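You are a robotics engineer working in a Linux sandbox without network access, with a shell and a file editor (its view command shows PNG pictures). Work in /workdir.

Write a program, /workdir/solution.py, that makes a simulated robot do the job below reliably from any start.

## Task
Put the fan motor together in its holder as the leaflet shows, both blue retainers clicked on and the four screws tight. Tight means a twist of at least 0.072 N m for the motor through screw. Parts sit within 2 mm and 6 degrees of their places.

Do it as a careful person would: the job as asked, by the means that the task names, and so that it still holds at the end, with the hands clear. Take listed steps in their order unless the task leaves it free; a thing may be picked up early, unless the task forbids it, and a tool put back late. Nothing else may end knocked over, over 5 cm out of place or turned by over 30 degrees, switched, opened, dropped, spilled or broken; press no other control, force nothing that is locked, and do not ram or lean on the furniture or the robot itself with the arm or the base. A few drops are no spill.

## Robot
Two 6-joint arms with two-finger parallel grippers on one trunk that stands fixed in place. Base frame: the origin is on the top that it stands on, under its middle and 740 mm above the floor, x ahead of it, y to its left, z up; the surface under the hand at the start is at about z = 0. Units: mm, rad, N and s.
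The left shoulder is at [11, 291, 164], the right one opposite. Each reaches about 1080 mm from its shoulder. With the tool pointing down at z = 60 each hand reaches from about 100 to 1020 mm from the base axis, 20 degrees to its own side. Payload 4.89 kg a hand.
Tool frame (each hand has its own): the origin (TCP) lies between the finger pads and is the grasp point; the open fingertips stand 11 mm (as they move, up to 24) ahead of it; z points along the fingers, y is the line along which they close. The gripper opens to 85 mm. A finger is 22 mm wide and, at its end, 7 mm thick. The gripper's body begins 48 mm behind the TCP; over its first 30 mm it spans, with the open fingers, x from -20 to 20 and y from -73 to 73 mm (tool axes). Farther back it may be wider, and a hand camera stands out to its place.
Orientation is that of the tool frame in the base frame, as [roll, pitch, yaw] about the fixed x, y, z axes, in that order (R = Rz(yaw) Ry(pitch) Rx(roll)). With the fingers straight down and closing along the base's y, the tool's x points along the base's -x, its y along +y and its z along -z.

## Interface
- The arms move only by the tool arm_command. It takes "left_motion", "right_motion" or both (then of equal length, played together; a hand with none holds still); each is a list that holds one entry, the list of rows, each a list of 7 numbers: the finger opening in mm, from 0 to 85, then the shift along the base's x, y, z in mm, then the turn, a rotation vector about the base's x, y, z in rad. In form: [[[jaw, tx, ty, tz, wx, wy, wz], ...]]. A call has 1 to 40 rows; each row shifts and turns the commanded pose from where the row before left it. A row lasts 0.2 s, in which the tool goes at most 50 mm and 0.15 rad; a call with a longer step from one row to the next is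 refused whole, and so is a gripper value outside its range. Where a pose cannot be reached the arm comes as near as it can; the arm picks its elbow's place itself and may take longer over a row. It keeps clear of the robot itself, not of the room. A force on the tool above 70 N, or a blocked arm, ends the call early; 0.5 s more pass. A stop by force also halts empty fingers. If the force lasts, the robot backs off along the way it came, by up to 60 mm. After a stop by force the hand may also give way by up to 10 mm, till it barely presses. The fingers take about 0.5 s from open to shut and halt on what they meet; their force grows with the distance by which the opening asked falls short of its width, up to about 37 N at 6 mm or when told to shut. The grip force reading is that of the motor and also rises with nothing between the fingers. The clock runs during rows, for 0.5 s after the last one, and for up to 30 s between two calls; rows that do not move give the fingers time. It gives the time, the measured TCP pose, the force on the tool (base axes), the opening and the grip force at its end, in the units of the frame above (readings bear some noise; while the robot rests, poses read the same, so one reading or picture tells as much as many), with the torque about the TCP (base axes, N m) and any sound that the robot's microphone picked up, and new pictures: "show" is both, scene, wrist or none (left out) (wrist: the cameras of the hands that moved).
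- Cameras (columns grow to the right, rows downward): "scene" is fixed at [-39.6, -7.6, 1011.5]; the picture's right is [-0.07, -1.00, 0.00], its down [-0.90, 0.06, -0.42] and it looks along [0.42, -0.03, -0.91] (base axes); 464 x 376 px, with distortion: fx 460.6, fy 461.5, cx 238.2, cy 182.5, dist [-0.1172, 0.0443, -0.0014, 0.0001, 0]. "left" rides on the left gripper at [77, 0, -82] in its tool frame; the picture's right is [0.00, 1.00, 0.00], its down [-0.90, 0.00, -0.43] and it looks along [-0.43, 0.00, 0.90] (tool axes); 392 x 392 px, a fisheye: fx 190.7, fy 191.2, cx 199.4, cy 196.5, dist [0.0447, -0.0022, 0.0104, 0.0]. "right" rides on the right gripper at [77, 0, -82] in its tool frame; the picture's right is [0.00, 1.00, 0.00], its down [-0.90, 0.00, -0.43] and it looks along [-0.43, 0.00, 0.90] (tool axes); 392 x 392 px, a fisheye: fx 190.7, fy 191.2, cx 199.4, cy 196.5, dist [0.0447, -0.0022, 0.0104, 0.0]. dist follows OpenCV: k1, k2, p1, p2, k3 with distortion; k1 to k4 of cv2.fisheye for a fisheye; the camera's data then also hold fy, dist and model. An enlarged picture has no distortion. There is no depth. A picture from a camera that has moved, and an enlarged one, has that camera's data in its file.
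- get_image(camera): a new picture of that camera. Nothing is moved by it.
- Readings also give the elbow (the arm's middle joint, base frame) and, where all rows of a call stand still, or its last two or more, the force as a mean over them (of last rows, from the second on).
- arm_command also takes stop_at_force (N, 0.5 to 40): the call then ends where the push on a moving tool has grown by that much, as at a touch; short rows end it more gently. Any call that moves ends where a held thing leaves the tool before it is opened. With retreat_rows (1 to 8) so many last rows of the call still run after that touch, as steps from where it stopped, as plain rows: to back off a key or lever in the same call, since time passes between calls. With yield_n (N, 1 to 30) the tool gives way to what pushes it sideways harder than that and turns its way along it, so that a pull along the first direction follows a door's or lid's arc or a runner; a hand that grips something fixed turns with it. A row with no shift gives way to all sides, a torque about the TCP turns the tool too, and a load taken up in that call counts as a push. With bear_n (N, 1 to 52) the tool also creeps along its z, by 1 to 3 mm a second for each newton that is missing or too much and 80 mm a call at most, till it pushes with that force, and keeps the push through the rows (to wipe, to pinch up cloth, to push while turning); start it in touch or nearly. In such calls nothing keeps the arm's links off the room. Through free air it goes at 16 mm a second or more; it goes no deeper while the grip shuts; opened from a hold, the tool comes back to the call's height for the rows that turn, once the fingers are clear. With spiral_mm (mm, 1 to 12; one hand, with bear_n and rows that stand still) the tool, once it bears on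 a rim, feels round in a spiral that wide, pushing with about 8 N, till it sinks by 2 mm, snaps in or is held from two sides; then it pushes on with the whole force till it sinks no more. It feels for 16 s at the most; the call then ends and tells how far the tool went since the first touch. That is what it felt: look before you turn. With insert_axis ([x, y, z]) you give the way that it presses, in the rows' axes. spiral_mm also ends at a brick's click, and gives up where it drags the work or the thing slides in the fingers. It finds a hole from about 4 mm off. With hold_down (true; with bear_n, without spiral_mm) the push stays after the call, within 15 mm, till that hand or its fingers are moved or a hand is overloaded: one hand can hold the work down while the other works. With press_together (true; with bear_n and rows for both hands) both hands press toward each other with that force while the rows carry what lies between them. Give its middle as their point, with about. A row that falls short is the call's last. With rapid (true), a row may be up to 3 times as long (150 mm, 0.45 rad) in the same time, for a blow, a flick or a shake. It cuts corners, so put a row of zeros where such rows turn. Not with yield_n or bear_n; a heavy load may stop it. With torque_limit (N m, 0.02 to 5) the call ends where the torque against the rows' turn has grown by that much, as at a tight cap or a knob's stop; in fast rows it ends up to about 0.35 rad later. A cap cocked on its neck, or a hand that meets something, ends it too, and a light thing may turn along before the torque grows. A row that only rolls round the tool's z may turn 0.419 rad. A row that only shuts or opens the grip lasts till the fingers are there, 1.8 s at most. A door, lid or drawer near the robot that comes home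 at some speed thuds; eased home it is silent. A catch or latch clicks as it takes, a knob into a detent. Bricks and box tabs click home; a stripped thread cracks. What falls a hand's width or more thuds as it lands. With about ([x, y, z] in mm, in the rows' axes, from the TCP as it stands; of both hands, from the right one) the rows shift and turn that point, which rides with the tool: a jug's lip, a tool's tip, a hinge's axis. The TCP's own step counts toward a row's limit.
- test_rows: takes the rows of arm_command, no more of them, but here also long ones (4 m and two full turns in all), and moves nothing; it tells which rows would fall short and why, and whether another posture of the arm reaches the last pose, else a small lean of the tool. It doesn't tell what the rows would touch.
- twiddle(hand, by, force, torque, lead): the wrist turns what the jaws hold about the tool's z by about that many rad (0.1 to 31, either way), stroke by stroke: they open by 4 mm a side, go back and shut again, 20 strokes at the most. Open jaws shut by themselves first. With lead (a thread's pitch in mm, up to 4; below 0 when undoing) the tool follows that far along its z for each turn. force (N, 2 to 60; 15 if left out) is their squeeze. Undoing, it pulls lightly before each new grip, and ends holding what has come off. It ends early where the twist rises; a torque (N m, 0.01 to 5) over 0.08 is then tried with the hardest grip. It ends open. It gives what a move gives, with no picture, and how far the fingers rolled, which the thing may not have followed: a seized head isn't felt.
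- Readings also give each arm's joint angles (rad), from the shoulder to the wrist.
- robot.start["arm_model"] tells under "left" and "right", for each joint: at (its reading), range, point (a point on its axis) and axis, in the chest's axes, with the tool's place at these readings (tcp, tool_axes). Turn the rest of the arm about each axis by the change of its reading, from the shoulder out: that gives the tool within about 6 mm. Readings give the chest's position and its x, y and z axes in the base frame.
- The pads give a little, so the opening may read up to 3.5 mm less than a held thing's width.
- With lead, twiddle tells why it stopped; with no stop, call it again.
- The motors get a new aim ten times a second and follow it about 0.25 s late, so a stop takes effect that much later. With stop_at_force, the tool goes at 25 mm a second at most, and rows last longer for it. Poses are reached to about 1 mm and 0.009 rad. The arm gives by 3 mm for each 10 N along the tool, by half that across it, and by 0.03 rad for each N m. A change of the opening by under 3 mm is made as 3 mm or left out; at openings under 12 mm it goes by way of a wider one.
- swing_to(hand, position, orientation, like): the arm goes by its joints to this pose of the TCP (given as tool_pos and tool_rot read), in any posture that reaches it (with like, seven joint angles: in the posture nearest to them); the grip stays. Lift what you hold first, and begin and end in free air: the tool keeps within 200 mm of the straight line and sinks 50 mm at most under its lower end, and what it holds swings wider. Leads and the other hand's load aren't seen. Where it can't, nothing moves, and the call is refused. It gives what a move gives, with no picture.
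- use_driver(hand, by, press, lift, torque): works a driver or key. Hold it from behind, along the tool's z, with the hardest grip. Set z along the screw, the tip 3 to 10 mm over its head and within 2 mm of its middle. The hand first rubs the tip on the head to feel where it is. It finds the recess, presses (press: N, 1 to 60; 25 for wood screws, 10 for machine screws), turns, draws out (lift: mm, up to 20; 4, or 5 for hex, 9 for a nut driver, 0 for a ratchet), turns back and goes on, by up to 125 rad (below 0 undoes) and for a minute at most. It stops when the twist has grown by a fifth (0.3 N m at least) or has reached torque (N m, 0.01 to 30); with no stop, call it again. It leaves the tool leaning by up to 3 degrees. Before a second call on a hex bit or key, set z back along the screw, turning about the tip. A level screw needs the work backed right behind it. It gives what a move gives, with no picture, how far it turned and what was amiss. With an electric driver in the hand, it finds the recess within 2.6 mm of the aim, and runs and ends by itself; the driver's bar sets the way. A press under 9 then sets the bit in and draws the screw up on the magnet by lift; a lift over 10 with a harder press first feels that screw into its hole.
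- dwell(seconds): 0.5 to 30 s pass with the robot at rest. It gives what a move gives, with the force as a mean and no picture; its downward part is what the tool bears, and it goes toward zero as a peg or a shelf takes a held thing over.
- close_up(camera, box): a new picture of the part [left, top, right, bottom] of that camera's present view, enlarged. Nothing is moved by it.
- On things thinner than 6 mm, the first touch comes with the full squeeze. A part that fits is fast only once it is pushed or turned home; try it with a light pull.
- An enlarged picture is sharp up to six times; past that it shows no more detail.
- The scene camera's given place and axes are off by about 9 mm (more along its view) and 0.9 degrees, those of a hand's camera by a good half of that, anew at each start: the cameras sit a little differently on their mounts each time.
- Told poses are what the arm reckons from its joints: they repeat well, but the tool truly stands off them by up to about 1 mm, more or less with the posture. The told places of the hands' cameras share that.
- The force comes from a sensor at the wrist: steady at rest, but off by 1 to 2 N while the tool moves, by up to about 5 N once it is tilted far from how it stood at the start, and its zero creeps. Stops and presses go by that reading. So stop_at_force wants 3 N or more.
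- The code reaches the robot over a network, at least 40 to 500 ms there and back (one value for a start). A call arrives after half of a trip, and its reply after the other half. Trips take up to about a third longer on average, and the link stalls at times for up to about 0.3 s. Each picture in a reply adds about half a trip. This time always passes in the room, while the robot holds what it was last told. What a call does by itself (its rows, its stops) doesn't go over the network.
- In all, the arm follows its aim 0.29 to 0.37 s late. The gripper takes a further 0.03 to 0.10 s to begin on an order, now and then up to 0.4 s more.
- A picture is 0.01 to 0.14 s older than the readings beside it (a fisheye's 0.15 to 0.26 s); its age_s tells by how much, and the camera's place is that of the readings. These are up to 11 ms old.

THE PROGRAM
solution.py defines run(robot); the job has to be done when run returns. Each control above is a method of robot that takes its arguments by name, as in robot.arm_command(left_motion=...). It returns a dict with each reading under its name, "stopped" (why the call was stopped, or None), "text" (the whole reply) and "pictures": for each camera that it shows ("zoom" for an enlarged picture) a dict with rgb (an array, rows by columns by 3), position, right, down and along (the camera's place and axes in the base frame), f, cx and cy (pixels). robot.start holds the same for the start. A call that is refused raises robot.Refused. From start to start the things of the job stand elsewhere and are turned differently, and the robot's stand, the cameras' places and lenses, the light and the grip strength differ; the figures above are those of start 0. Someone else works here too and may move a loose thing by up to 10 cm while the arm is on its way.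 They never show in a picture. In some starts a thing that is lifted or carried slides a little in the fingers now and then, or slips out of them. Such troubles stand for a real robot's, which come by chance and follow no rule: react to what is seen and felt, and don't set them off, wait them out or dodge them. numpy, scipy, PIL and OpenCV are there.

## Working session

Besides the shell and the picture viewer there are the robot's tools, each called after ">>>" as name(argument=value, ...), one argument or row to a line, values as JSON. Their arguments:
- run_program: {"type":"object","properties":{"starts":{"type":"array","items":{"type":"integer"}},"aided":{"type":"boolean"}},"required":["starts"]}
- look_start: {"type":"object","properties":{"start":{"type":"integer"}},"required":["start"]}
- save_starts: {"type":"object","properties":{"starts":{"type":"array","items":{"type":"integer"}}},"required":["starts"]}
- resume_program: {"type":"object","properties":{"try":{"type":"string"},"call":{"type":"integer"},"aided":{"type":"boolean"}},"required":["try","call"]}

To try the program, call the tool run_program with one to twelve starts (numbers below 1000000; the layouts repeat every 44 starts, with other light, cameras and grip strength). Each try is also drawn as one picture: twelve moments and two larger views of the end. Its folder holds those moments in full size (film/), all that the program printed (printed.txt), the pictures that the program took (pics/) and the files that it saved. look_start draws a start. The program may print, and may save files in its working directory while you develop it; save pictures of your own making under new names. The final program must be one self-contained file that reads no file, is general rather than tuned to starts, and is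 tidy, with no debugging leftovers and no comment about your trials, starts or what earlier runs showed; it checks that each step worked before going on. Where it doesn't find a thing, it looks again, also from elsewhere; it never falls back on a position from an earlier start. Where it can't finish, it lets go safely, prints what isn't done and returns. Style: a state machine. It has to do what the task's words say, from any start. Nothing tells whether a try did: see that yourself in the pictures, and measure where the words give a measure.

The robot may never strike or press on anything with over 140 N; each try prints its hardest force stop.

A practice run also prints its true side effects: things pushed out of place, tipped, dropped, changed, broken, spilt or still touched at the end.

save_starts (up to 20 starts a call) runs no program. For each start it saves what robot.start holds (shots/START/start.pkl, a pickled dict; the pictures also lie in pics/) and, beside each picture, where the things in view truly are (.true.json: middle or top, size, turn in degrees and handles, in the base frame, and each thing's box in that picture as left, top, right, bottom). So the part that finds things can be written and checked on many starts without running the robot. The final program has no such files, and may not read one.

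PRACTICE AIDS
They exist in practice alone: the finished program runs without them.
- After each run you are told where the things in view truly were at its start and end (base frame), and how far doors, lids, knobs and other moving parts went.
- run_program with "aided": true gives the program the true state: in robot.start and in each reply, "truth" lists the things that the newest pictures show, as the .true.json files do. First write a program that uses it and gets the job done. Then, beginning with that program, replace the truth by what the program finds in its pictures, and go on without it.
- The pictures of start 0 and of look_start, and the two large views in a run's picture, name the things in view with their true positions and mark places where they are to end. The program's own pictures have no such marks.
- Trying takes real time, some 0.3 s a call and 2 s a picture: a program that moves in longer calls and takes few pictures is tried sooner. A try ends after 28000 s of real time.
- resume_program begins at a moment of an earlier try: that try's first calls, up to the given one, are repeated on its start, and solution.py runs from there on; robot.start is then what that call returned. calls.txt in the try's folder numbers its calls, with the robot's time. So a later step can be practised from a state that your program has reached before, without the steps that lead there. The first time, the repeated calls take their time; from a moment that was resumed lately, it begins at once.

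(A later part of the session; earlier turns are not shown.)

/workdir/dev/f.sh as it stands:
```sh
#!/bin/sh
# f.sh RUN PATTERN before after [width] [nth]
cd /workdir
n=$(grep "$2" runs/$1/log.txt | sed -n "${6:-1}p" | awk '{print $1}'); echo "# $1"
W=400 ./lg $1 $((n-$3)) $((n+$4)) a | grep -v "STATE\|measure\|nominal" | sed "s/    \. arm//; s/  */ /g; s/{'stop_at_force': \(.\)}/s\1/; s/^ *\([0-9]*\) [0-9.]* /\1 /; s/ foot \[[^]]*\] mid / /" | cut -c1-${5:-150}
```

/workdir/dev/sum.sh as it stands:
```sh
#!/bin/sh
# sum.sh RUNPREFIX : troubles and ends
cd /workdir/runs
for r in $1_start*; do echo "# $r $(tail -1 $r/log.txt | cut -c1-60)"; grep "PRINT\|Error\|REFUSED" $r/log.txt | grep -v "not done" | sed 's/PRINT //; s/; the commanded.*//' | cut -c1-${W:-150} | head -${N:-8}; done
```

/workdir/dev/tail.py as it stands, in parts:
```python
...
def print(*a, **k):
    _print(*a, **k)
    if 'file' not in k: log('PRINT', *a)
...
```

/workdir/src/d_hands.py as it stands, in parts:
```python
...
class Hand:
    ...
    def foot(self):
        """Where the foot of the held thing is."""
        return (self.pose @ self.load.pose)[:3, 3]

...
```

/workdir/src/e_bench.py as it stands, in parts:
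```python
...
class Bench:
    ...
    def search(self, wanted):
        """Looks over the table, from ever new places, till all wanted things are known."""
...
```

```bash
cd /workdir && dev/sum.sh 025; dev/f.sh 025_start55 "does not go into" 48 2 130
```

```text
# 025_start44 1111 1507.2 END done 4 cpu 282
 319  554.8 pick: the left hand was stopped: stopped in row 24 (left hand): the force on the tool passed its limit at 111 N (the readings are from aft
 353  612.2 confirm: the washer does not sit in its place
 513  830.5 confirm: the washer does not sit in its place
 637  968.0 find: no washer is to be seen
 755 1101.3 find: no washer is to be seen
 867 1225.5 find: no washer is to be seen
 985 1357.5 find: no washer is to be seen
1109 1494.3 find: no washer is to be seen
# 025_start45  809 1630.7 END done 18 cpu 136
 128  231.3 pick: the fingers did not close on the bush
 136  242.5 pick: the bush is no longer where it was seen
# 025_start47  194  386.3 END done 0 cpu 49
 109  194.0 pick: the fingers met something at the rear end shield
 122  223.6 pick: the fingers met something at the rear end shield
 140  259.8 put_aside: the front end shield slipped out of the right hand
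 151  284.5 pick: the fingers met something at the rear end shield
 164  314.9 pick: the fingers met something at the rear end shield
 166  317.9 pick: neither hand can get at a rear end shield
 177  346.1 pick: the fingers met something at the rear end shield
 190  376.4 pick: the fingers met something at the rear end shield
# 025_start50 1088 2039.4 END done 17 cpu 142
 691 1426.1 pick: the retainer is not where the fingers took it
 695 1431.9 place: the retainer is not where the fingers took it
 824 1636.0 place: the retainer does not go into its place
 893 1733.9 place: the retainer does not go into its place
 917 1777.4 pick: the retainer is not where the fingers took it
 921 1782.8 place: the retainer is not where the fingers took it
1006 1911.5 place: the retainer does not go into its place
1079 2014.7 place: the retainer does not go into its place
# 025_start52  510 1024.1 END done 8 cpu 62
 297  582.3 click: the fingers did not meet the retainer
 464  931.4 pick: neither hand can get at a washer
 471  947.7 pick: neither hand can get at a washer
 477  958.3 pick: neither hand can get at a washer
 483  968.9 pick: neither hand can get at a washer
 489  979.4 pick: neither hand can get at a washer
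 496  995.7 pick: neither hand can get at a washer
 502 1006.1 pick: neither hand can get at a washer
# 025_start54  766 1521.0 END done 18 cpu 108
# 025_start55 1317 2259.8 END done 18 cpu 244
 294  429.2 place: the rear end shield does not go into its place
 298  433.2 place: the rear end shield is not where the fingers took it
 610  901.0 pick: the rotor is no longer where it was seen
 800 1216.7 find: no rotor is to be seen
 960 1498.8 pick: the front end shield slipped out of the right hand
1292 2214.5 click: the fingers did not meet the retainer
# 025_start57  919 2096.1 END done 18 cpu 149
 324  664.1 pick: the fingers met something at the rotor
 338  696.9 pick: the fingers met something at the rotor
 454  964.7 pick: the right hand was stopped: stopped in row 2 (right hand): the held thing left the tool
 472 1009.2 pick: the fingers did not close on the washer
 489 1052.1 pick: the fingers did not close on the washer
 506 1095.7 pick: the fingers did not close on the washer
 527 1147.3 pick: the fingers did not close on the washer
# 025_start59  789 1517.7 END done 18 cpu 94
 419  727.9 pick: the front end shield slipped out of the left hand
# 025_start9  342  544.6 END done 3 cpu 51
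 222  374.1 click: the left hand was stopped: stopped in row 4 (left hand): the force on the tool passed its limit at 70 N (the readings are from afte
 239  399.6 click: the fingers did not meet the retainer
 251  415.5 click: the fingers did not meet the retainer
 274  447.5 click: the left hand was stopped: stopped in row 3 (left hand): the held thing left the tool
 294  471.8 click: the fingers did not meet the retainer
 307  493.1 click: the fingers did not meet the retainer
 320  510.1 click: the fingers did not meet the retainer
 338  536.3 click: the left hand was stopped: stopped in row 2 (left hand): the held thing left the tool
# 025_start55
246 r 2 [319.7 74.9 66.2] [90. 0.] F [ 0.1 -0.1 -1. ] w 28.8 g 44.9 
247 r 6 s5 [319.8 75. 63.6] [90. 0.] F [-0.1 -0.8 0.7] w 28.8 g 45.1 TOUCH 
248 r 2 [319.7 74.9 66.1] [90. 0.] F [ 0.3 -0.1 -1.1] w 28.8 g 44.7 
249 r 2 [320.3 75. 66.1] [90. 0.] F [-2. 0.4 -0.1] w 28.8 g 44.6 
250 r 2 [320.7 75.5 66.1] [90. 0.] F [-6. -1.1 1. ] w 28.8 g 44.5 
251 r 2 [320.7 75.5 66.1] [90. 0.] F [-5.8 -1. 1.1] w 28.8 g 45.0 
252 r 2 [321.2 75.9 66.2] [90. 0.] F [-6.8 0.4 1.4] w 28.8 g 45.1 
253 r 6 s5 [321.4 76.6 65.1] [90. 0.] F [-4.1 0.1 0.8] w 28.8 g 44.5 TOUCH 
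254 r 2 [322.9 76.3 67.4] [90. 0.] F [-0.1 -0.2 -0.8] w 28.8 g 44.7 
255 r 2 [320.5 76.1 68.1] [90. 0.] F [ 0.1 0. -0.6] w 28.8 g 45.1 
256 r 2 [321.5 77.3 67.5] [90. 0.] F [-0.1 0.1 -0.7] w 28.8 g 45.0 
257 r 2 [320.8 77.3 67.1] [90. 0.] F [ 0.2 -0.5 -0.6] w 28.8 g 44.3 
258 r 7 s5 [320.7 77.3 65. ] [90. 0.] F [ 0.5 -0.7 1. ] w 28.8 g 44.8 TOUCH 
259 r 2 [320.6 77. 67.6] [90. 0.] F [ 0.4 -0.2 -1. ] w 28.8 g 44.8 
260 r 2 [319.7 78.1 67.4] [90. 0.] F [ 0.4 -0.2 -0.7] w 28.8 g 44.5 
261 r 7 s5 [320.3 77.6 64.2] [90. 1.] F [ 0.1 -0.5 -0.1] w 28.8 g 45.0 TOUCH 
262 r 2 [320.3 77.7 67. ] [90. 1.] F [ 0.3 -0.3 -1. ] w 28.8 g 44.9 
263 r 2 [318.4 77.9 66.6] [90. 1.] F [ 0.9 -0.5 -0.2] w 28.8 g 45.1 
264 r 7 s5 [319.3 77.4 64. ] [90. 1.] F [ 1.3 0.2 -0.3] w 28.8 g 44.3 TOUCH 
265 r 2 [318.5 77.1 66.8] [90. 1.] F [ 1. -0.4 -0.6] w 28.8 g 44.6 
266 r 2 [318.3 77.3 66.9] [90. 0.] F [ 3. -0.2 -0.1] w 28.8 g 45.3 
267 r 2 [317.6 76.7 67.5] [90. 1.] F [4.5 0.6 0.7] w 28.8 g 45.0 
268 r 2 [317.4 77.2 66.9] [90. 0.] F [5.6 0.2 2.9] w 28.8 g 45.0 
269 r 7 s5 [317.7 77.3 65.7] [90. 0.] F [3.2 0. 0.8] w 28.8 g 44.4 TOUCH 
270 r 2 [316.2 76.3 67.8] [90. 1.] F [ 0.3 0. -0.7] w 28.8 g 45.1 
271 r 2 [317.1 75.5 68.2] [90. 1.] F [ 0.2 0.1 -0.9] w 28.8 g 44.8 
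272 r 8 s5 [317.2 75.6 65.5] [90. 1.] F [0.3 0.2 0.3] w 28.8 g 44.7 TOUCH 
273 r 2 [316.9 75.6 68.4] [90. 1.] F [ 0. 0. -0.5] w 28.8 g 45.0 
274 r 2 [317.2 74.5 67.9] [90. 1.] F [ 0.4 0.2 -0.7] w 28.8 g 44.7 
275 r 8 s5 [317. 74.7 65.3] [90. 1.] F [0.1 0.1 0.2] w 28.8 g 44.8 TOUCH 
276 r 2 [317. 74.5 68.1] [90. 1.] F [ 0.2 -0.3 -0.8] w 28.8 g 44.3 
277 r 2 [319.2 73.5 67.6] [90. 1.] F [ 0.1 0.3 -0.7] w 28.8 g 45.0 
278 r 2 [318. 73.6 67.6] [90. 1.] F [ 0.2 0. -0.6] w 28.8 g 45.0 
279 r 2 [319. 73.6 68.1] [90. 1.] F [ 0. -0.3 -0.6] w 28.8 g 45.0 
280 r 2 [318.6 73.3 67.6] [90. 1.] F [-0.2 -0.3 -0.9] w 28.8 g 45.4 
281 r 7 s5 [319.3 72.9 64.3] [90. 1.] F [ 1.7 -0.3 -0.3] w 28.8 g 44.9 TOUCH 
282 r 2 [318.2 73.1 66.9] [90. 0.] F [ 0.1 0.1 -1.2] w 28.8 g 44.8 
283 r 2 [320. 73. 67.3] [90. 0.] F [ 0.1 0. -1. ] w 28.8 g 45.0 
284 r 2 [320.1 73.9 66.8] [90. 0.] F [-0.1 0.1 -0.9] w 28.8 g 44.8 
285 r 2 [320.1 73.8 66.8] [90. 0.] F [ 0. 0.1 -0.5] w 28.8 g 44.4 
286 r 7 s5 [319.3 73.8 63. ] [90. 1.] F [ 0.1 -0.2 0.3] w 28.8 g 44.5 TOUCH 
287 r 2 [319.4 73.8 65.9] [90. 1.] F [ 0.3 -0.2 -0.9] w 28.8 g 44.9 
288 r 2 [320.3 73.8 65.1] [90. 1.] F [-3.2 -0.2 0.8] w 28.8 g 44.5 
289 r 2 [320.5 74.2 64.7] [90. 0.] F [-5.3 1.1 -1.6] w 28.8 g 44.2 
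290 r 2 [320.5 74.2 64.7] [90. 0.] F [-5.1 0.9 -1.2] w 28.8 g 44.7 
291 r 2 [320.6 73.9 65.2] [90. 0.] F [-4.5 0.6 -2.1] w 28.8 g 45.5 
292 r 2 [320.7 74.2 65.6] [90. 0.] F [-4.4 -1. -2.2] w 28.8 g 44.4 
293 r 6 s5 [322.2 74.4 67.1] [90. 0.] F [-0.3 0.1 -1.1] w 28.8 g 44.6 TOUCH 
294 r 2 [322.9 74.1 70.2] [90. 0.] F [ 0. -0.2 -0.9] w 28.8 g 44.7 
294 PRINT place: the rear end shield does not go into its place
295 r 3 [322.2 74.4 90.4] [90. 0.] F [ 0.5 -0.4 -0.8] w 28.8 g 45.1 
```

```bash
cd /workdir && W=400 ./lg 025_start55 200 246 a | grep -v "STATE\|measure" | sed "s/    \. arm//; s/  */ /g; s/{'stop_at_force': \(.\)}/s\1/; s/^ *\([0-9]*\) [0-9.]* /\1 /" | cut -c1-230; W=260 ./lg 025_start55 295 370 | sed "s/  */ /g"; W=200 ./lg 025_start55 0 200 | sed "s/  */ /g" | grep "calibrated\|seek" | head -20
```

```text
200 r 7 [202. 201.5 84. ] [133. 0.] F [ 0.6 -0.2 -1.6] w 28.8 g 45.1 
200 nominal [-0. 0. 30.2]
201 load right in tool [-0.04 -0.35 30.21] rear end shield foot [202.04 201.68 53.79] mid [202.12 201.7 70.79] yaw 133.0 tilt 0.3 sc 0.66 | TRUE [202.0, 202.0, 71.0] yaw -137.0 tilt 0 z [54.0, 88.0] d=[ 0.12 -0.3 -0.21]
203 r 12 [319.5 74.7 79.9] [90. -0.] F [-0.3 0.2 -1. ] w 28.8 g 45.4 
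203 nominal [-0.04 -0.35 30.21]
204 load right in tool [ 0.56 -0.2 30.21] rear end shield foot [319.74 73.93 49.7 ] mid [319.67 74.04 66.7 ] yaw 90.0 tilt 0.5 sc 0.26 | TRUE [320.0, 79.0, 66.0] yaw 180.0 tilt 1 z [48.0, 83.0] d=[-0.33 -4.96 0.7 ]
205 r 2 [319.8 75.5 80.3] [90. 0.] F [ 0.1 0. -0.6] w 28.8 g 44.5 
206 r 3 s5 [319.6 76.7 70.1] [90. 0.] F [ 0.1 -0.4 -0.6] w 28.8 g 44.8 
207 r 2 [319.5 75.2 67.5] [90. 0.] F [ 0.2 0.3 -0.8] w 28.8 g 44.5 
208 r 2 [319.5 75.2 67.6] [90. 0.] F [ 0. 0.1 -0.7] w 28.8 g 45.1 
209 r 2 [319.6 76.3 67.2] [90. 0.] F [ 0.1 -0.3 -0.4] w 28.8 g 44.5 
210 r 2 [319.5 75.1 68. ] [90. 0.] F [ 0.1 -0.4 -0.7] w 28.8 g 44.2 
211 r 2 [319.5 76.3 67.5] [90. 0.] F [ 0.2 -0.2 -0.9] w 28.8 g 45.0 
212 r 7 s5 [319.3 75.3 63.4] [90. 0.] F [ 0.8 -0.5 0.9] w 28.8 g 44.7 TOUCH 
213 r 2 [319.4 75.4 66. ] [90. 0.] F [ 0.2 -0.4 -1.5] w 28.8 g 44.6 
214 r 2 [320.3 76.3 65.7] [90. 0.] F [-0.3 0. -1.2] w 28.8 g 44.5 
215 r 2 [320.5 75.1 65.9] [90. 0.] F [ 0.3 0.1 -1.1] w 28.8 g 45.2 
216 r 2 [320.4 75.1 65.9] [90. 0.] F [ 0.1 -0.1 -1.1] w 28.8 g 45.0 
217 r 2 [320.4 75.1 65.9] [90. 0.] F [ 0.3 -0.1 -1.2] w 28.8 g 44.2 
218 r 2 [320.5 75.9 65.5] [90. 0.] F [ 0.4 0. -0.9] w 28.8 g 45.1 
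219 r 6 s5 [320.4 76.2 63.5] [90. 0.] F [0.1 0. 0.2] w 28.8 g 44.7 TOUCH 
220 r 2 [320.7 76.3 65.9] [90. 0.] F [-1.9 0.2 -2. ] w 28.8 g 44.5 
221 r 2 [320.6 76.3 65.7] [90. 0.] F [-0.2 -0.2 -0.8] w 28.8 g 44.8 
222 r 2 [319.2 76.1 66.2] [90. 0.] F [ 0. 0.3 -1. ] w 28.8 g 44.6 
223 r 2 [320.3 77. 65.8] [90. 0.] F [ 0. -0.1 -0.9] w 28.8 g 45.2 
224 r 2 [320.3 77. 65.8] [90. 0.] F [-0.3 -0.1 -1. ] w 28.8 g 45.2 
225 r 2 [320.3 77. 65.8] [90. 0.] F [-0.4 -0.4 -1. ] w 28.8 g 45.3 
226 r 6 s5 [320.3 76. 63.5] [90. 0.] F [ 0.3 -0.3 0.2] w 28.8 g 44.8 TOUCH 
227 r 2 [320.2 76. 65.8] [90. 0.] F [ 0.2 -0.1 -0.9] w 28.8 g 44.8 
228 r 2 [319.2 77. 66. ] [90. 0.] F [ 0.8 -0.2 -0.7] w 28.8 g 44.7 
229 r 2 [319. 77. 66.4] [90. 0.] F [ 3.1 0.2 -1.6] w 28.8 g 44.9 
230 r 2 [319.1 76.2 66.4] [90. 0.] F [ 3.8 1.3 -0.7] w 28.8 g 44.5 
231 r 6 s5 [319.1 76. 63.5] [90. 0.] F [ 3.2 0.2 -0.5] w 28.8 g 44.9 TOUCH 
232 r 2 [319.1 76. 65.9] [90. 0.] F [ 3. 0.2 -2.2] w 28.8 g 44.4 
233 r 2 [318.9 76. 66.2] [90. 0.] F [ 5.6 0.1 -2.6] w 28.8 g 44.9 
234 r 2 [319. 75.7 66.2] [90. 0.] F [ 5.8 1.7 -1.1] w 28.8 g 44.7 
235 r 2 [318.8 75.6 66.4] [90. 1.] F [ 8.3 2.7 -1.8] w 28.8 g 44.7 
236 r 2 [318.8 75.5 66.4] [90. 1.] F [ 8.2 2.1 -1.5] w 28.8 g 44.8 
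237 r 2 [318.5 75.6 66.6] [90. 1.] F [11.1 1.9 -0.3] w 28.8 g 45.6 
238 r 7 s5 [318.9 75.7 63.5] [90. 0.] F [ 0.5 -0.7 0.7] w 28.8 g 44.8 TOUCH 
239 r 2 [318.9 75.4 66.4] [90. 0.] F [ 0.2 0. -1.2] w 28.8 g 45.3 
240 r 2 [319. 74.4 66. ] [90. 0.] F [ 0.2 -0.1 -0.8] w 28.8 g 45.1 
241 r 2 [318.7 75.3 66. ] [90. 0.] F [ 2.9 -1. -0.4] w 28.8 g 44.7 
242 r 2 [318.7 74.8 66.1] [90. 0.] F [ 3.3 0.7 -0.5] w 28.8 g 45.1 
243 r 6 s5 [319. 75.4 63.8] [90. 0.] F [ 0.4 -0.3 0.1] w 28.8 g 44.1 TOUCH 
244 r 2 [318.7 74.9 65.9] [90. 0.] F [ 3.2 -0.1 -2.1] w 28.8 g 45.0 
245 r 2 [318.8 74.8 66.7] [90. 0.] F [ 0.4 -0.1 -0.8] w 28.8 g 45.1 
246 r 2 [319.7 74.9 66.2] [90. 0.] F [ 0.1 -0.1 -1. ] w 28.8 g 44.9 
 295 430.6 == STATE PLACE 0 rear end shield cpu 51
 298 433.2 load right in tool [ 0.89 -0.18 30.22] rear end shield foot [320.06 74.75 49.68] mid [320.03 74.78 66.68] yaw 89.6 tilt 0.2 sc 0.23 | TRUE [320.0, 80.0, 67.0] yaw -180.0 tilt 3 z [48.0, 86.0] d=[ 0.03 -5.22 -0.32]
 298 433.2 PRINT place: the rear end shield is not where the fingers took it
 298 433.2 == STATE RECOVER 0 rear end shield cpu 51
 299 434.6 == STATE PUT_ASIDE 0 rear end shield cpu 51
 305 447.9 == STATE PICK 0 rear end shield cpu 52
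 309 461.5 grasp left [180. 100. 30.29] [-0. 0.] held [ 0. 0. 30.29] 
 310 461.5 measure rear end shield 0.72 tint [ 0.17 0.17 -0.4 ]
 310 461.5 examined rear end shield foot [179.99 105.87 0. ] mid [179.99 105.87 17. ] yaw 90.3 tilt 0.0 sc 1.00 | TRUE [180.0, 106.0, 17.0] yaw -180.0 tilt 0 z [0.0, 34.0] d=[-0.01 -0.13 0. ]
 312 464.5 grasp left [179.99 105.87 30.29] [0.33 0. ] held [ 0. 0. 30.29] 
 313 464.5 measure rear end shield 0.72 tint [ 0.16 0.16 -0.39]
 313 464.5 examined rear end shield foot [180.12 105.86 0. ] mid [180.12 105.86 17. ] yaw 90.3 tilt 0.0 sc 1.00 | TRUE [180.0, 106.0, 17.0] yaw -180.0 tilt 0 z [0.0, 34.0] d=[ 0.12 -0.14 0. ]
 315 467.4 grasp left [180.12 105.86 30.29] [0.33 0. ] held [ 0. 0. 30.29] 
 320 475.9 load left in tool [ 0.22 0.09 30.26] rear end shield foot [179.8 106.89 53.74] mid [179.84 106.77 70.74] yaw 0.2 tilt 0.4 sc 0.74 | TRUE [180.0, 107.0, 71.0] yaw -180.0 tilt 0 z [53.0, 88.0] d=[-0.16 -0.23 -0.26]
 320 475.9 == STATE PLACE 0 rear end shield cpu 53
 323 479.7 load left in tool [ 0.42 0.17 30.28] rear end shield foot [320.12 75.26 49.12] mid [320.09 75.27 66.12] yaw 0.3 tilt 0.1 sc 0.80 | TRUE [320.0, 75.0, 66.0] yaw -180.0 tilt 0 z [49.0, 83.0] d=[0.09 0.27 0.12]
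 327 485.7 lowered foot [319.52 75.46 30.02] home [319.74 75.21 30. ]
 329 488.8 == STATE CONFIRM 0 rear end shield cpu 53
 335 496.7 measure rear end shield 0.70 tint [-0.02 -0.03 0.15]
 335 496.7 sighted rear end shield foot [319.57 75.24 30.5 ] mid [319.56 75.27 47.5 ] yaw -0.2 tilt 0.1 sc 0.70 miss [-0.18 0.06 0.5 ] | TRUE [320.0, 75.0, 47.0] yaw 180.0 tilt 0 z [30.0, 64.0] d=[-0.44 0.27 0.5 ]
 335 496.7 == STATE FIND 1 bush cpu 54
 39 47.7 calibrated left [-4.24 -3.17 1.03] [8.99 2.78 4.75] bias [1.13 0.67 0. ] holder [320.04 75.17] 0.1678670199979479
 50 70.8 calibrated right [-1.54 -0.8 0.53] [2.41 3.83 5.99] bias [0. 0.05 0. ] holder [319.7 75.29] 0.2039275358911871
 63 95.4 seek driver stand [ 419.86 -285.11 35. ] -> driver stand foot [ 419.77 -284.13 0. ] mid [ 419.77 -284.13 35. ] yaw 0.2 tilt 0.0 sc 0.47 
 71 121.6 seek rotor [417.69 113.75 16.96] -> rotor foot [400.51 39.7 16.6 ] mid [416.39 116.07 16.5 ] yaw -95.9 tilt 90.1 sc 0.57 | TRUE [417.0, 116.0, 17.0] yaw 168.0 tilt 90 z [0.0, 35.0] d=
 77 138.0 seek bush [432.04 359.48 7. ] -> None | TRUE [409.0, 76.0, 6.0] yaw 139.0 tilt 0 z [0.0, 12.0] d=[ 23.04 283.48 1. ]
 153 229.9 seek bush [ 411.31 -345.98 7. ] -> None | TRUE [170.0, -106.0, 6.0] yaw 156.0 tilt 0 z [0.0, 12.0] d=[ 241.31 -239.98 1. ]
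 159 236.8 seek bush [ 326.98 -210.04 9.07] -> None | TRUE [170.0, -106.0, 6.0] yaw 156.0 tilt 0 z [0.0, 12.0] d=[ 156.98 -104.04 3.07]
 165 243.6 seek bush [ 299.85 -210.41 9.07] -> None | TRUE [170.0, -106.0, 6.0] yaw 156.0 tilt 0 z [0.0, 12.0] d=[ 129.85 -104.41 3.07]
 176 267.7 calibrated left [-5.32 -1.14 1.15] [15.59 5.64 8.55] bias [1.13 0.67 0. ] holder [320.06 75.18] 0.02536745445054617
 187 293.2 calibrated right [-2.84 0.27 0.52] [5.82 7.43 9.12] bias [0. 0.05 0. ] holder [319.74 75.21] 0.10759415919056028
```

```bash
cd /workdir && dev/f.sh 025_start55 "slipped" 6 1 190; dev/f.sh 025_start59 "slipped" 6 1 190;  dev/f.sh 025_start47 "slipped" 10 1 190; grep -h "load " runs/02[1-5]*/log.txt | awk '{ if ($0 ~ /TRUE/) print }' | python3 -c "
import sys,re
import numpy as np
for l in sys.stdin:
    m=re.search(r'load (\w+) in tool \[(.*?)\] (.*?) foot.*sc ([\d.]+) \| TRUE.*tilt (\S+) z.*d=\[(.*?)\]',l)
    d=np.array(m[6].split(),float)
    if np.abs(d).max()>1.6 or float(m[4])<0.45: print(l.split()[0],m[3],m[2],m[4],'tilt',m[5],d)
" | sed 's/  */ /g' | head -70
```

```text
# 025_start55
954 examined front end shield [283.29 409.27 17.5 ] yaw 52.4 tilt 0.0 sc 0.82 | TRUE [283.0, 409.0, 18.0] yaw 142.0 tilt 0 z [0.0, 35.0] d=[ 0.29 0.27 -0.5 ]
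956 r 8 [283.2 409.3 83.6] [-38. -0.] F [ 0. -0.3 0.6] w 38.1 g 0.1 
956 grasp right [283.29 409.27 50.29] [-37.63 0. ] held [ 0. 0. 50.29] 
957 r 4 s5 [283.4 409.3 64.7] [-38. -0.] F [0.2 0. 0.6] w 38.1 g 0.1 
958 r 10 s4 [283.3 409.6 51.1] [-38. -0.] F [-0.5 -0.1 0.5] w 38.1 g 0.1 
959 r 2 [283.3 409.6 51.2] [-38. 0.] F [-0.1 0. 0.9] w 28.8 g 45.2 
960 r 5 [283.6 409.4 83.2] [-38. 0.] F [-0.3 0.1 0.1] w 0.0 g 36.4 the held thing left the tool 
960 PRINT pick: the front end shield slipped out of the right hand
961 r 2 [283.7 409.5 83.3] [-38. 0.] F [-0.3 -0.1 -0.1] w 8.0 g 0.1 
# 025_start59
413 examined front end shield [ 70.6 104.15 17.5 ] yaw 70.8 tilt 0.0 sc 0.76 | TRUE [71.0, 104.0, 18.0] yaw -19.0 tilt 0 z [0.0, 35.0] d=[-0.4 0.15 -0.5 ]
415 l 8 [ 81.3 100.9 84.7] [-19. -45.] F [ 1.2 0.6 -2.2] w 38.2 g 0.1 
415 grasp left [ 80.81 100.59 50.69] [-19.23 -45. ] held [-28.2 0. 43.49] INDIRECT
416 l 4 s5 [ 81.6 100.1 65. ] [-19. -45.] F [ 1.4 0.8 -1.9] w 38.2 g 0.2 
417 l 10 s4 [ 81.6 100. 50.6] [-19. -45.] F [ 1. 0.9 -1.9] w 38.2 g 0.2 
418 l 2 [81.6 99.9 50.7] [-19. -45.] F [ 1.4 0.7 -1.4] w 28.8 g 38.0 
419 l 5 [ 81.6 100.1 84.4] [-19. -45.] F [ 1.2 0.5 -1.9] w 0.0 g 30.1 the held thing left the tool 
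419 PRINT pick: the front end shield slipped out of the left hand
420 l 2 [ 81.5 100.1 84.6] [-19. -45.] F [ 1.2 0.7 -2.3] w 7.9 g 0.1 
# 025_start47
131 r 8 [222.4 311. 83.6] [90. -0.] F [-0.2 -0.5 -0.3] w 38.1 g 0.0 
131 grasp right [222.52 311.15 50.29] [89.95 0. ] held [ 0. 0. 50.29] 
132 r 4 s5 [222.3 311.1 65.3] [90. -0.] F [0.4 0.1 0.6] w 38.1 g 0.1 
133 r 11 s4 [222.4 311.2 50.1] [90. -0.] F [ 0.3 -0.1 1. ] w 38.1 g 0.0 
134 r 2 [222.3 311.1 50.2] [90. 0.] F [ 0.5 -0.2 1. ] w 28.8 g 38.9 
135 r 5 [222.1 310.6 83.4] [90. 0.] F [ 0.4 0.1 -1. ] w 28.8 g 39.1 
136 load right in tool [-0.38 0.11 50.24] front end shield [222.1 311.14 50.67] yaw 90.0 tilt 0.4 sc 0.79 | TRUE [222.0, 311.0, 51.0] yaw 90.0 tilt 0 z [33.0, 69.0] d=[ 0.1 0.14 -0.33]
138 r 10 [240.1 180. 104.9] [90. -0.] F [ 0.3 0.1 -1. ] w 28.8 g 38.7 
139 r 10 s5 [240.2 180.2 65.1] [90. -0.] F [ 0.2 0. -0.8] w 28.8 g 38.6 
140 r 14 s4 [240.4 180.7 59.3] [90. -0.] F [-0.2 -1. 2.2] w 0.0 g 29.2 the held thing left the tool 
140 PRINT put_aside: the front end shield slipped out of the right hand
141 r 2 [240.5 180.8 59.6] [90. -0.] F [-0.1 0.3 1. ] w 8.0 g 0.1 
520 screw -1.06 0.85 67.99 0.56 tilt 0 [ 1.66 -0.53 -0.58]
547 screw -0.32 -0.1 68.51 0.58 tilt 0 [ 113.49 -230.22 -19.21]
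550 screw -0.53 -0.58 68.51 0.60 tilt 0 [ 2.04 -49.16 122.39]
563 screw -0.67 -0.82 68.87 0.53 tilt 0 [-1.64 -0.56 0.33]
643 screw 1.19 0.76 68.72 0.59 tilt 0 [ 113. -230.76 -20.32]
646 screw -0.12 0.45 68.71 0.57 tilt 0 [ 4.7240e+01 -7.0000e-02 1.2229e+02]
776 felt ring -3.2 0.19 32.56 0.11 tilt 0 [-5.900e-01 3.000e-02 5.383e+01]
820 felt ring -2.9 0.26 32.54 0.08 tilt 0 [-1.11 0.22 54.22]
868 felt ring -2.66 0.04 32.35 0.07 tilt 0 [-1.16 -0.37 54.05]
914 felt ring -3.08 0.15 32.54 0.09 tilt 0 [-1.43 0.76 55.08]
623 screw 0.01 0.22 67.91 0.66 tilt 0 [ 112.72 -229.78 -20.01]
626 screw -0.35 -0.45 67.91 0.49 tilt 0 [ 2.19 -48.12 122.59]
273 stator 15.77 0.12 35.05 0.65 tilt 0 [-0.15 1.95 0.56]
593 screw 0.73 0.31 68.1 0.67 tilt 0 [ 113.39 -230.39 -19.71]
596 screw 0.65 0.28 68.1 0.64 tilt 0 [ 48.06 -1.08 123. ]
269 rotor 80.98 -0.09 92.66 0.83 tilt 90 [-1.63 -0.81 1.06]
272 rotor 81.51 -0.29 92.4 0.81 tilt 2 [-1.81 -0.94 -0.73]
305 sleeve -0.31 0.27 29.4 0.72 tilt 0 [-1.77 -0.88 -0.7 ]
520 screw -0.16 0.19 68.41 0.74 tilt 0 [ 113.65 -230.36 -19.41]
523 screw 0.04 -0.35 68.41 0.55 tilt 0 [ 0.59 -48.64 121.69]
654 felt ring -15.56 0.05 28.28 0.09 tilt 0 [-1.98 1.35 53.15]
734 retainer -12.21 -0.04 26.17 0.81 tilt 0 [-1.75 0.21 -0.27]
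653 washer 5.53 -0.03 27.04 0.08 tilt 0 [-2.8 2.2 58.14]
724 washer 5.58 0.03 27.46 0.03 tilt 0 [-0.42 0.82 57.83]
777 washer 5.26 -0.02 26.49 0.03 tilt 0 [-6.41 2.01 59.97]
576 screw 0.7 -0.06 68.81 0.73 tilt 0 [ 113.53 -229.5 -20.21]
579 screw 0.62 -0.41 68.79 0.66 tilt 0 [ 1.33 -47.51 122.81]
501 screw 0.61 0.39 68.7 0.51 tilt 0 [ 115.35 -229.61 -20.3 ]
504 screw -0.29 -0.02 68.68 0.58 tilt 0 [ 0.87 -46.84 121.93]
691 retainer 3.84 -0.09 30.41 0.23 tilt 180 [ 1.18 3.16 -3.9 ]
695 retainer 3.02 0.15 30.41 0.24 tilt 156 [-0.2 2.58 -4.2 ]
725 retainer -6.05 0.32 25.77 0.30 tilt 180 [ 1.01 0.47 -2.74]
748 retainer -0.65 0.12 25.92 0.35 tilt 180 [ 1.52 1.5 -0.12]
751 retainer -0.67 -0.23 25.86 0.40 tilt 180 [0.24 1.57 0.14]
828 retainer -0.47 -0.05 25.85 0.41 tilt 180 [-0.17 1.41 0.26]
917 retainer 6.05 -0.05 29.47 0.20 tilt 180 [ 0.09 -0.11 -3.98]
921 retainer 5.46 0.03 29.48 0.18 tilt 158 [ 0.21 -0.96 -3.5 ]
941 retainer -0.62 -0.05 26.35 0.38 tilt 180 [0.43 1.53 0.25]
944 retainer -0.17 0.17 26.33 0.40 tilt 180 [0.35 1.87 0.07]
1010 retainer -1.31 0.01 26.27 0.34 tilt 180 [-0.1 2.71 -0.57]
547 screw 0.03 0.29 68.2 0.68 tilt 0 [ 114.35 -230.3 -19.5 ]
550 screw 0.41 0.34 68.22 0.46 tilt 0 [ 0.39 -49.15 122.18]
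204 rear end shield 0.56 -0.2 30.21 0.26 tilt 1 [-0.33 -4.96 0.7 ]
298 rear end shield 0.89 -0.18 30.22 0.23 tilt 3 [ 0.03 -5.22 -0.32]
1016 screw 0.22 0.15 68.61 0.43 tilt 0 [-0.47 -0.59 -0.31]
1046 screw 0.61 0.21 68.59 0.67 tilt 0 [ -0.41 -59.61 33.61]
1049 screw 0.37 0.36 68.61 0.51 tilt 0 [-48.45 -48.77 122.39]
715 screw 0.73 0.05 68.61 0.44 tilt 1 [ 0.35 -1.23 0.29]
737 driver -0.68 0.67 200.1 0.65 tilt 0 [ -0.21 0.11 -42.7 ]
748 driver -1.12 0.54 200.15 0.69 tilt 0 [ -0.08 -0.59 -42.45]
760 driver -1.21 -0.28 200.16 0.70 tilt 0 [ 0.49 -1.32 -42.47]
768 driver -1.56 0.5 200.2 0.72 tilt 0 [ 0.63 -0.94 -42.71]
779 driver -1.71 0.65 200.23 0.70 tilt 0 [ -0.68 -0.6 -43.04]
```

```bash
cd /workdir && W=400 ./lg 025_start57 440 580 a | grep "grasp\|PRINT\|s4\|stop_at_force': 4\|examined\|load " | awk '!s[$1 $3]++' | sed "s/    \. arm//; s/  */ /g; s/{'stop_at_force': \(.\)}/s\1/; s/^ *\([0-9]*\) [0-9.]* /\1 /; s/ foot \[[^]]*\] mid / /" | cut -c1-150 | grep -v "^4[5-9][0-9] exam\|^5.. exam" | tail -32; dev/f.sh 025_start54 "STATE CLICK" 1 18 120
```

```text
448 examined washer [ 106.92 -252.11 2. ] yaw 0.0 tilt 0.0 sc 0.81 | TRUE [107.0, -251.0, 2.0] yaw -118.0 tilt 0 z [0.0, 4.0] d=[-0.08 -1.11 0. ]
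450 grasp right [ 106.92 -247.7 26.8 ] [ 90. -30.] held [-9.58 0. 25.42] INDIRECT
452 r 15 s4 [ 106.5 -247.3 26.4] [ 90. -30.] F [1.3 1. 1.1] w 22.5 g 0.3 TOUCH 
454 PRINT pick: the right hand was stopped: stopped in row 2 (right hand): the held thing left the tool; the commanded pose is now the measured one
464 grasp right [ 106.92 -247.7 26.8 ] [ 90. -30.] held [-9.58 0. 25.42] INDIRECT
467 grasp right [ 106.37 -249.79 26.8 ] [ 90. -30.] held [-9.58 0. 25.42] INDIRECT
470 r 16 s4 [ 106.5 -250.1 26.5] [ 90. -30.] F [1.9 1.1 0.6] w 24.0 g 0.1 TOUCH 
472 PRINT pick: the fingers did not close on the washer
482 grasp right [ 106.37 -249.79 26.8 ] [ 90. -30.] held [-9.58 0. 25.42] INDIRECT
485 grasp right [ 106.27 -253.09 26.8 ] [ 90. -30.] held [-9.58 0. 25.42] INDIRECT
487 r 15 s4 [ 106.5 -252.7 26.4] [ 90. -30.] F [0.9 0.6 0.9] w 23.7 g 0.0 TOUCH 
489 PRINT pick: the fingers did not close on the washer
499 grasp right [ 106.27 -253.09 26.8 ] [ 90. -30.] held [-9.58 0. 25.42] INDIRECT
502 grasp right [ 106.44 -255.58 26.8 ] [ 90. -30.] held [-9.58 0. 25.42] INDIRECT
504 r 15 s4 [ 106.6 -255.6 26.3] [ 90. -30.] F [2.3 0.8 0.1] w 23.7 g 0.0 TOUCH 
506 PRINT pick: the fingers did not close on the washer
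516 grasp right [ 106.44 -255.58 26.8 ] [ 90. -30.] held [-9.58 0. 25.42] INDIRECT
519 grasp right [ 106.66 -262.82 26.8 ] [ 90. -30.] held [-9.58 0. 25.42] INDIRECT
522 grasp right [ 106.44 -262.71 26.8 ] [ 90. -30.] held [-9.58 0. 25.42] INDIRECT
525 r 15 s4 [ 106. -262.5 26.5] [ 90. -30.] F [1.9 1.4 0.7] w 23.1 g 0.0 TOUCH 
527 PRINT pick: the fingers did not close on the washer
538 grasp right [ 107.58 -262.86 26.8 ] [-105. 30.] held [ 9.58 0. 25.42] INDIRECT
541 grasp right [ 107.47 -269.3 26.8 ] [-105. 30.] held [ 9.58 0. 25.42] INDIRECT
544 grasp right [ 107.23 -269.14 26.8 ] [-105. 30.] held [ 9.58 0. 25.42] INDIRECT
546 r 16 s4 [ 107.7 -268.9 26.5] [-105. 30.] F [2.4 0.6 0.4] w 23.1 g 0.0 TOUCH 
550 load right in tool [ 9.72 0.12 25.62] washer [ 106.1 -274.04 60.72] yaw -105.4 tilt 0.3 sc 0.86 | TRUE [106.0, -274.0, 61.0] yaw -125.0 tilt 0 z [
554 r 14 s4 [ 160.1 -134.9 27.5] [-90. 30.] F [1.9 1.2 0.4] w 15.3 g 17.1 TOUCH 
558 grasp right [ 160. -140. 24.95] [-90. 0.] held [ 0. 0. 24.95] 
561 grasp right [ 159.91 -139.42 24.95] [-90. 0.] held [ 0. 0. 24.95] 
563 r 15 s4 [ 160.4 -139.4 24.2] [-90. 0.] F [1.6 0.9 1.3] w 23.7 g 0.1 TOUCH 
567 load right in tool [ 0.63 0.14 25.11] washer [ 160.05 -138.91 61.29] yaw -89.6 tilt 0.2 sc 0.87 | TRUE [160.0, -139.0, 61.0] yaw -110.0 tilt 0 z [
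570 load right in tool [ 0.41 -0.2 25.11] washer [219.87 -25.44 181.49] yaw -90.1 tilt 0.1 sc 0.82 | TRUE [220.0, -25.0, 181.0] yaw -110.0 tilt 0 z [1
# 025_start54
213 r 20 [319.5 -75.2 108.3] [-180. -0.] F [ 0.1 0.2 -1.8] w 38.5 g 0.1 
214 sighted retainer [319.56 -75.18 51.69] yaw -0.1 tilt 0.1 sc 0.79 miss [0.36 0.34 0.19] | TRUE [320.0, -75.0, 52.0] y
215 r 2 [319.5 -75.2 108.3] [-180. -0.] F [ 0.1 0.2 -1.6] w 12.5 g 0.0 
216 r 6 s5 [319.6 -75.1 85.9] [-180. -0.] F [0.1 0. 0.3] w 12.5 g 0.0 
217 r 2 [319.1 -75.9 84.9] [-180. -0.] F [ 0. 0.3 -0.7] w 12.5 g 0.1 
218 r 2 [319.4 -75.3 84.2] [-180. -0.] F [-0.4 0.5 -1.3] w 12.5 g 0.0 
219 r 6 s5 [319.5 -75.2 81.5] [-180. -0.] F [-0.5 -0.1 0. ] w 12.5 g 0.1 TOUCH 
220 r 6 {'bear_n': 15} [319.4 -75.2 80.2] [-180. -0.] F [-3.2 -2.7 13.1] w 12.8 g 1.0 snap 
221 r 3 [319.4 -75.2 102.4] [-180. -0.] F [-0.4 0.5 -0.7] w 12.5 g 0.1 
223 r 8 [318.8 -76.2 109.1] [-180. -0.] F [-0.3 0. -0.4] w 12.5 g 0.0 
226 r 40 [319.1 -75.7 108.8] [-83. -0.] F [ 0.2 0.6 -0.2] w 12.5 g 0.0 
227 r 4 [319.1 -75.7 108.7] [-90. -0.] F [ 0.3 0.2 -0.5] w 12.5 g 0.1 
228 sighted retainer [319.51 -75.36 50.71] yaw -0.1 tilt 0.3 sc 0.81 miss [ 0.3 0.16 -0.79] | TRUE [320.0, -75.0, 51.0] 
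230 r 14 [ 345.7 -289.8 84.6] [-45. 0.] F [ 0.3 0.8 -1.1] w 23.5 g 0.2 
230 grasp right [ 345.1 -290.48 24.95] [-45. 0.] held [ 0. 0. 24.95] 
231 examined washer [ 344.77 -290.72 2. ] yaw 0.0 tilt 0.0 sc 0.86 | TRUE [345.0, -291.0, 2.0] yaw -68.0 tilt 0 z [0.0, 
```

```bash
cd /workdir && W=330 ./lg 025_start55 605 880 | grep "seek\|PRINT\|found\|measure" | sed "s/  */ /g; s/ foot \[[^]]*\] mid / /; s/| TRUE \(\[[^]]*\]\).*/T\1/; s/^ *\([0-9]*\) [0-9.]* /\1 /" | cut -c1-130; grep -A0 "text \[" runs/025_start54/log.txt | cut -c1-420 | head -3; grep "\. use" runs/025_start54/log.txt | cut -c1-330 | head -2
```

```text
607 measure rotor 0.19 tint [ 0.02 0. -0.02]
610 PRINT pick: the rotor is no longer where it was seen
636 found bush [408.36 76.7 6. ] yaw 0.0 tilt 0.0 sc 0.87
644 seek rotor [516.28 15.38 66.15] -> None T[429.0, 182.0, 17.0]
650 seek rotor [517.82 128.97 66.25] -> None T[429.0, 182.0, 17.0]
656 seek rotor [414.88 190.13 74.73] -> None T[429.0, 182.0, 17.0]
698 seek rotor [341.1 136.77 17.08] -> None T[429.0, 182.0, 17.0]
704 seek rotor [351.84 136.82 17.07] -> None T[429.0, 182.0, 17.0]
710 seek rotor [-0.6 32.67 53.2 ] -> None T[429.0, 182.0, 17.0]
716 seek rotor [407.03 184.18 74.69] -> None T[429.0, 182.0, 17.0]
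722 seek rotor [492.49 202.23 66.24] -> None T[429.0, 182.0, 17.0]
764 seek rotor [344.36 17.14 15.67] -> None T[429.0, 182.0, 17.0]
770 seek rotor [378.56 354.68 15.61] -> None T[429.0, 182.0, 17.0]
778 seek rotor [ 380.5 -343.56 15.7 ] -> None T[429.0, 182.0, 17.0]
786 seek rotor [298.7 402.7 74.61] -> None T[429.0, 182.0, 17.0]
792 seek rotor [526.86 45.24 74.64] -> None T[429.0, 182.0, 17.0]
800 seek rotor [ 324.89 -175.63 66.2 ] -> None T[429.0, 182.0, 17.0]
800 PRINT find: no rotor is to be seen
836 seek rotor [429.85 178.84 15.67] -> rotor [428.57 182.52 16.52] yaw 79.9 tilt 89.4 sc 0.59 T[429.0, 182.0, 17.0]
836 found rotor [428.57 182.52 16.52] yaw 79.9 tilt 89.4 sc 0.59
839 measure rotor 0.73 tint [ 0.1 0.07 -0.4 ]
868 measure rotor 0.82 tint [0.05 0.02 0.1 ]
875 measure rotor 0.80 tint [ 0.01 -0.02 0.11]
878 measure sleeve 0.87 tint [ 0.11 0.07 -1.13]
 582 1085.9    text ['heard: click', 'turned: 0.0', 'stopped: the twist has grown']
--
 594 1129.7    text ['heard: click', 'turned: 0.0', 'stopped: the twist has grown']
 582 1085.9    . use r 0 {'hand': 'right', 'by': 100, 'press': 10, 'lift': 4, 'torque': 0.1} [344.4 -49.4 300.4] [-91.   1.] F [-0.2  0.1 -7. ] w 42.0 g 40.7 the twist has grown click 
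 594 1129.7    . use r 0 {'hand': 'right', 'by': 100, 'press': 10, 'lift': 4, 'torque': 0.1} [295.8 -97.9 300.1] [-90.   1.] F [ 0.3 -0.8 -6.7] w 42.0 g 40.5 the twist has grown click 
```

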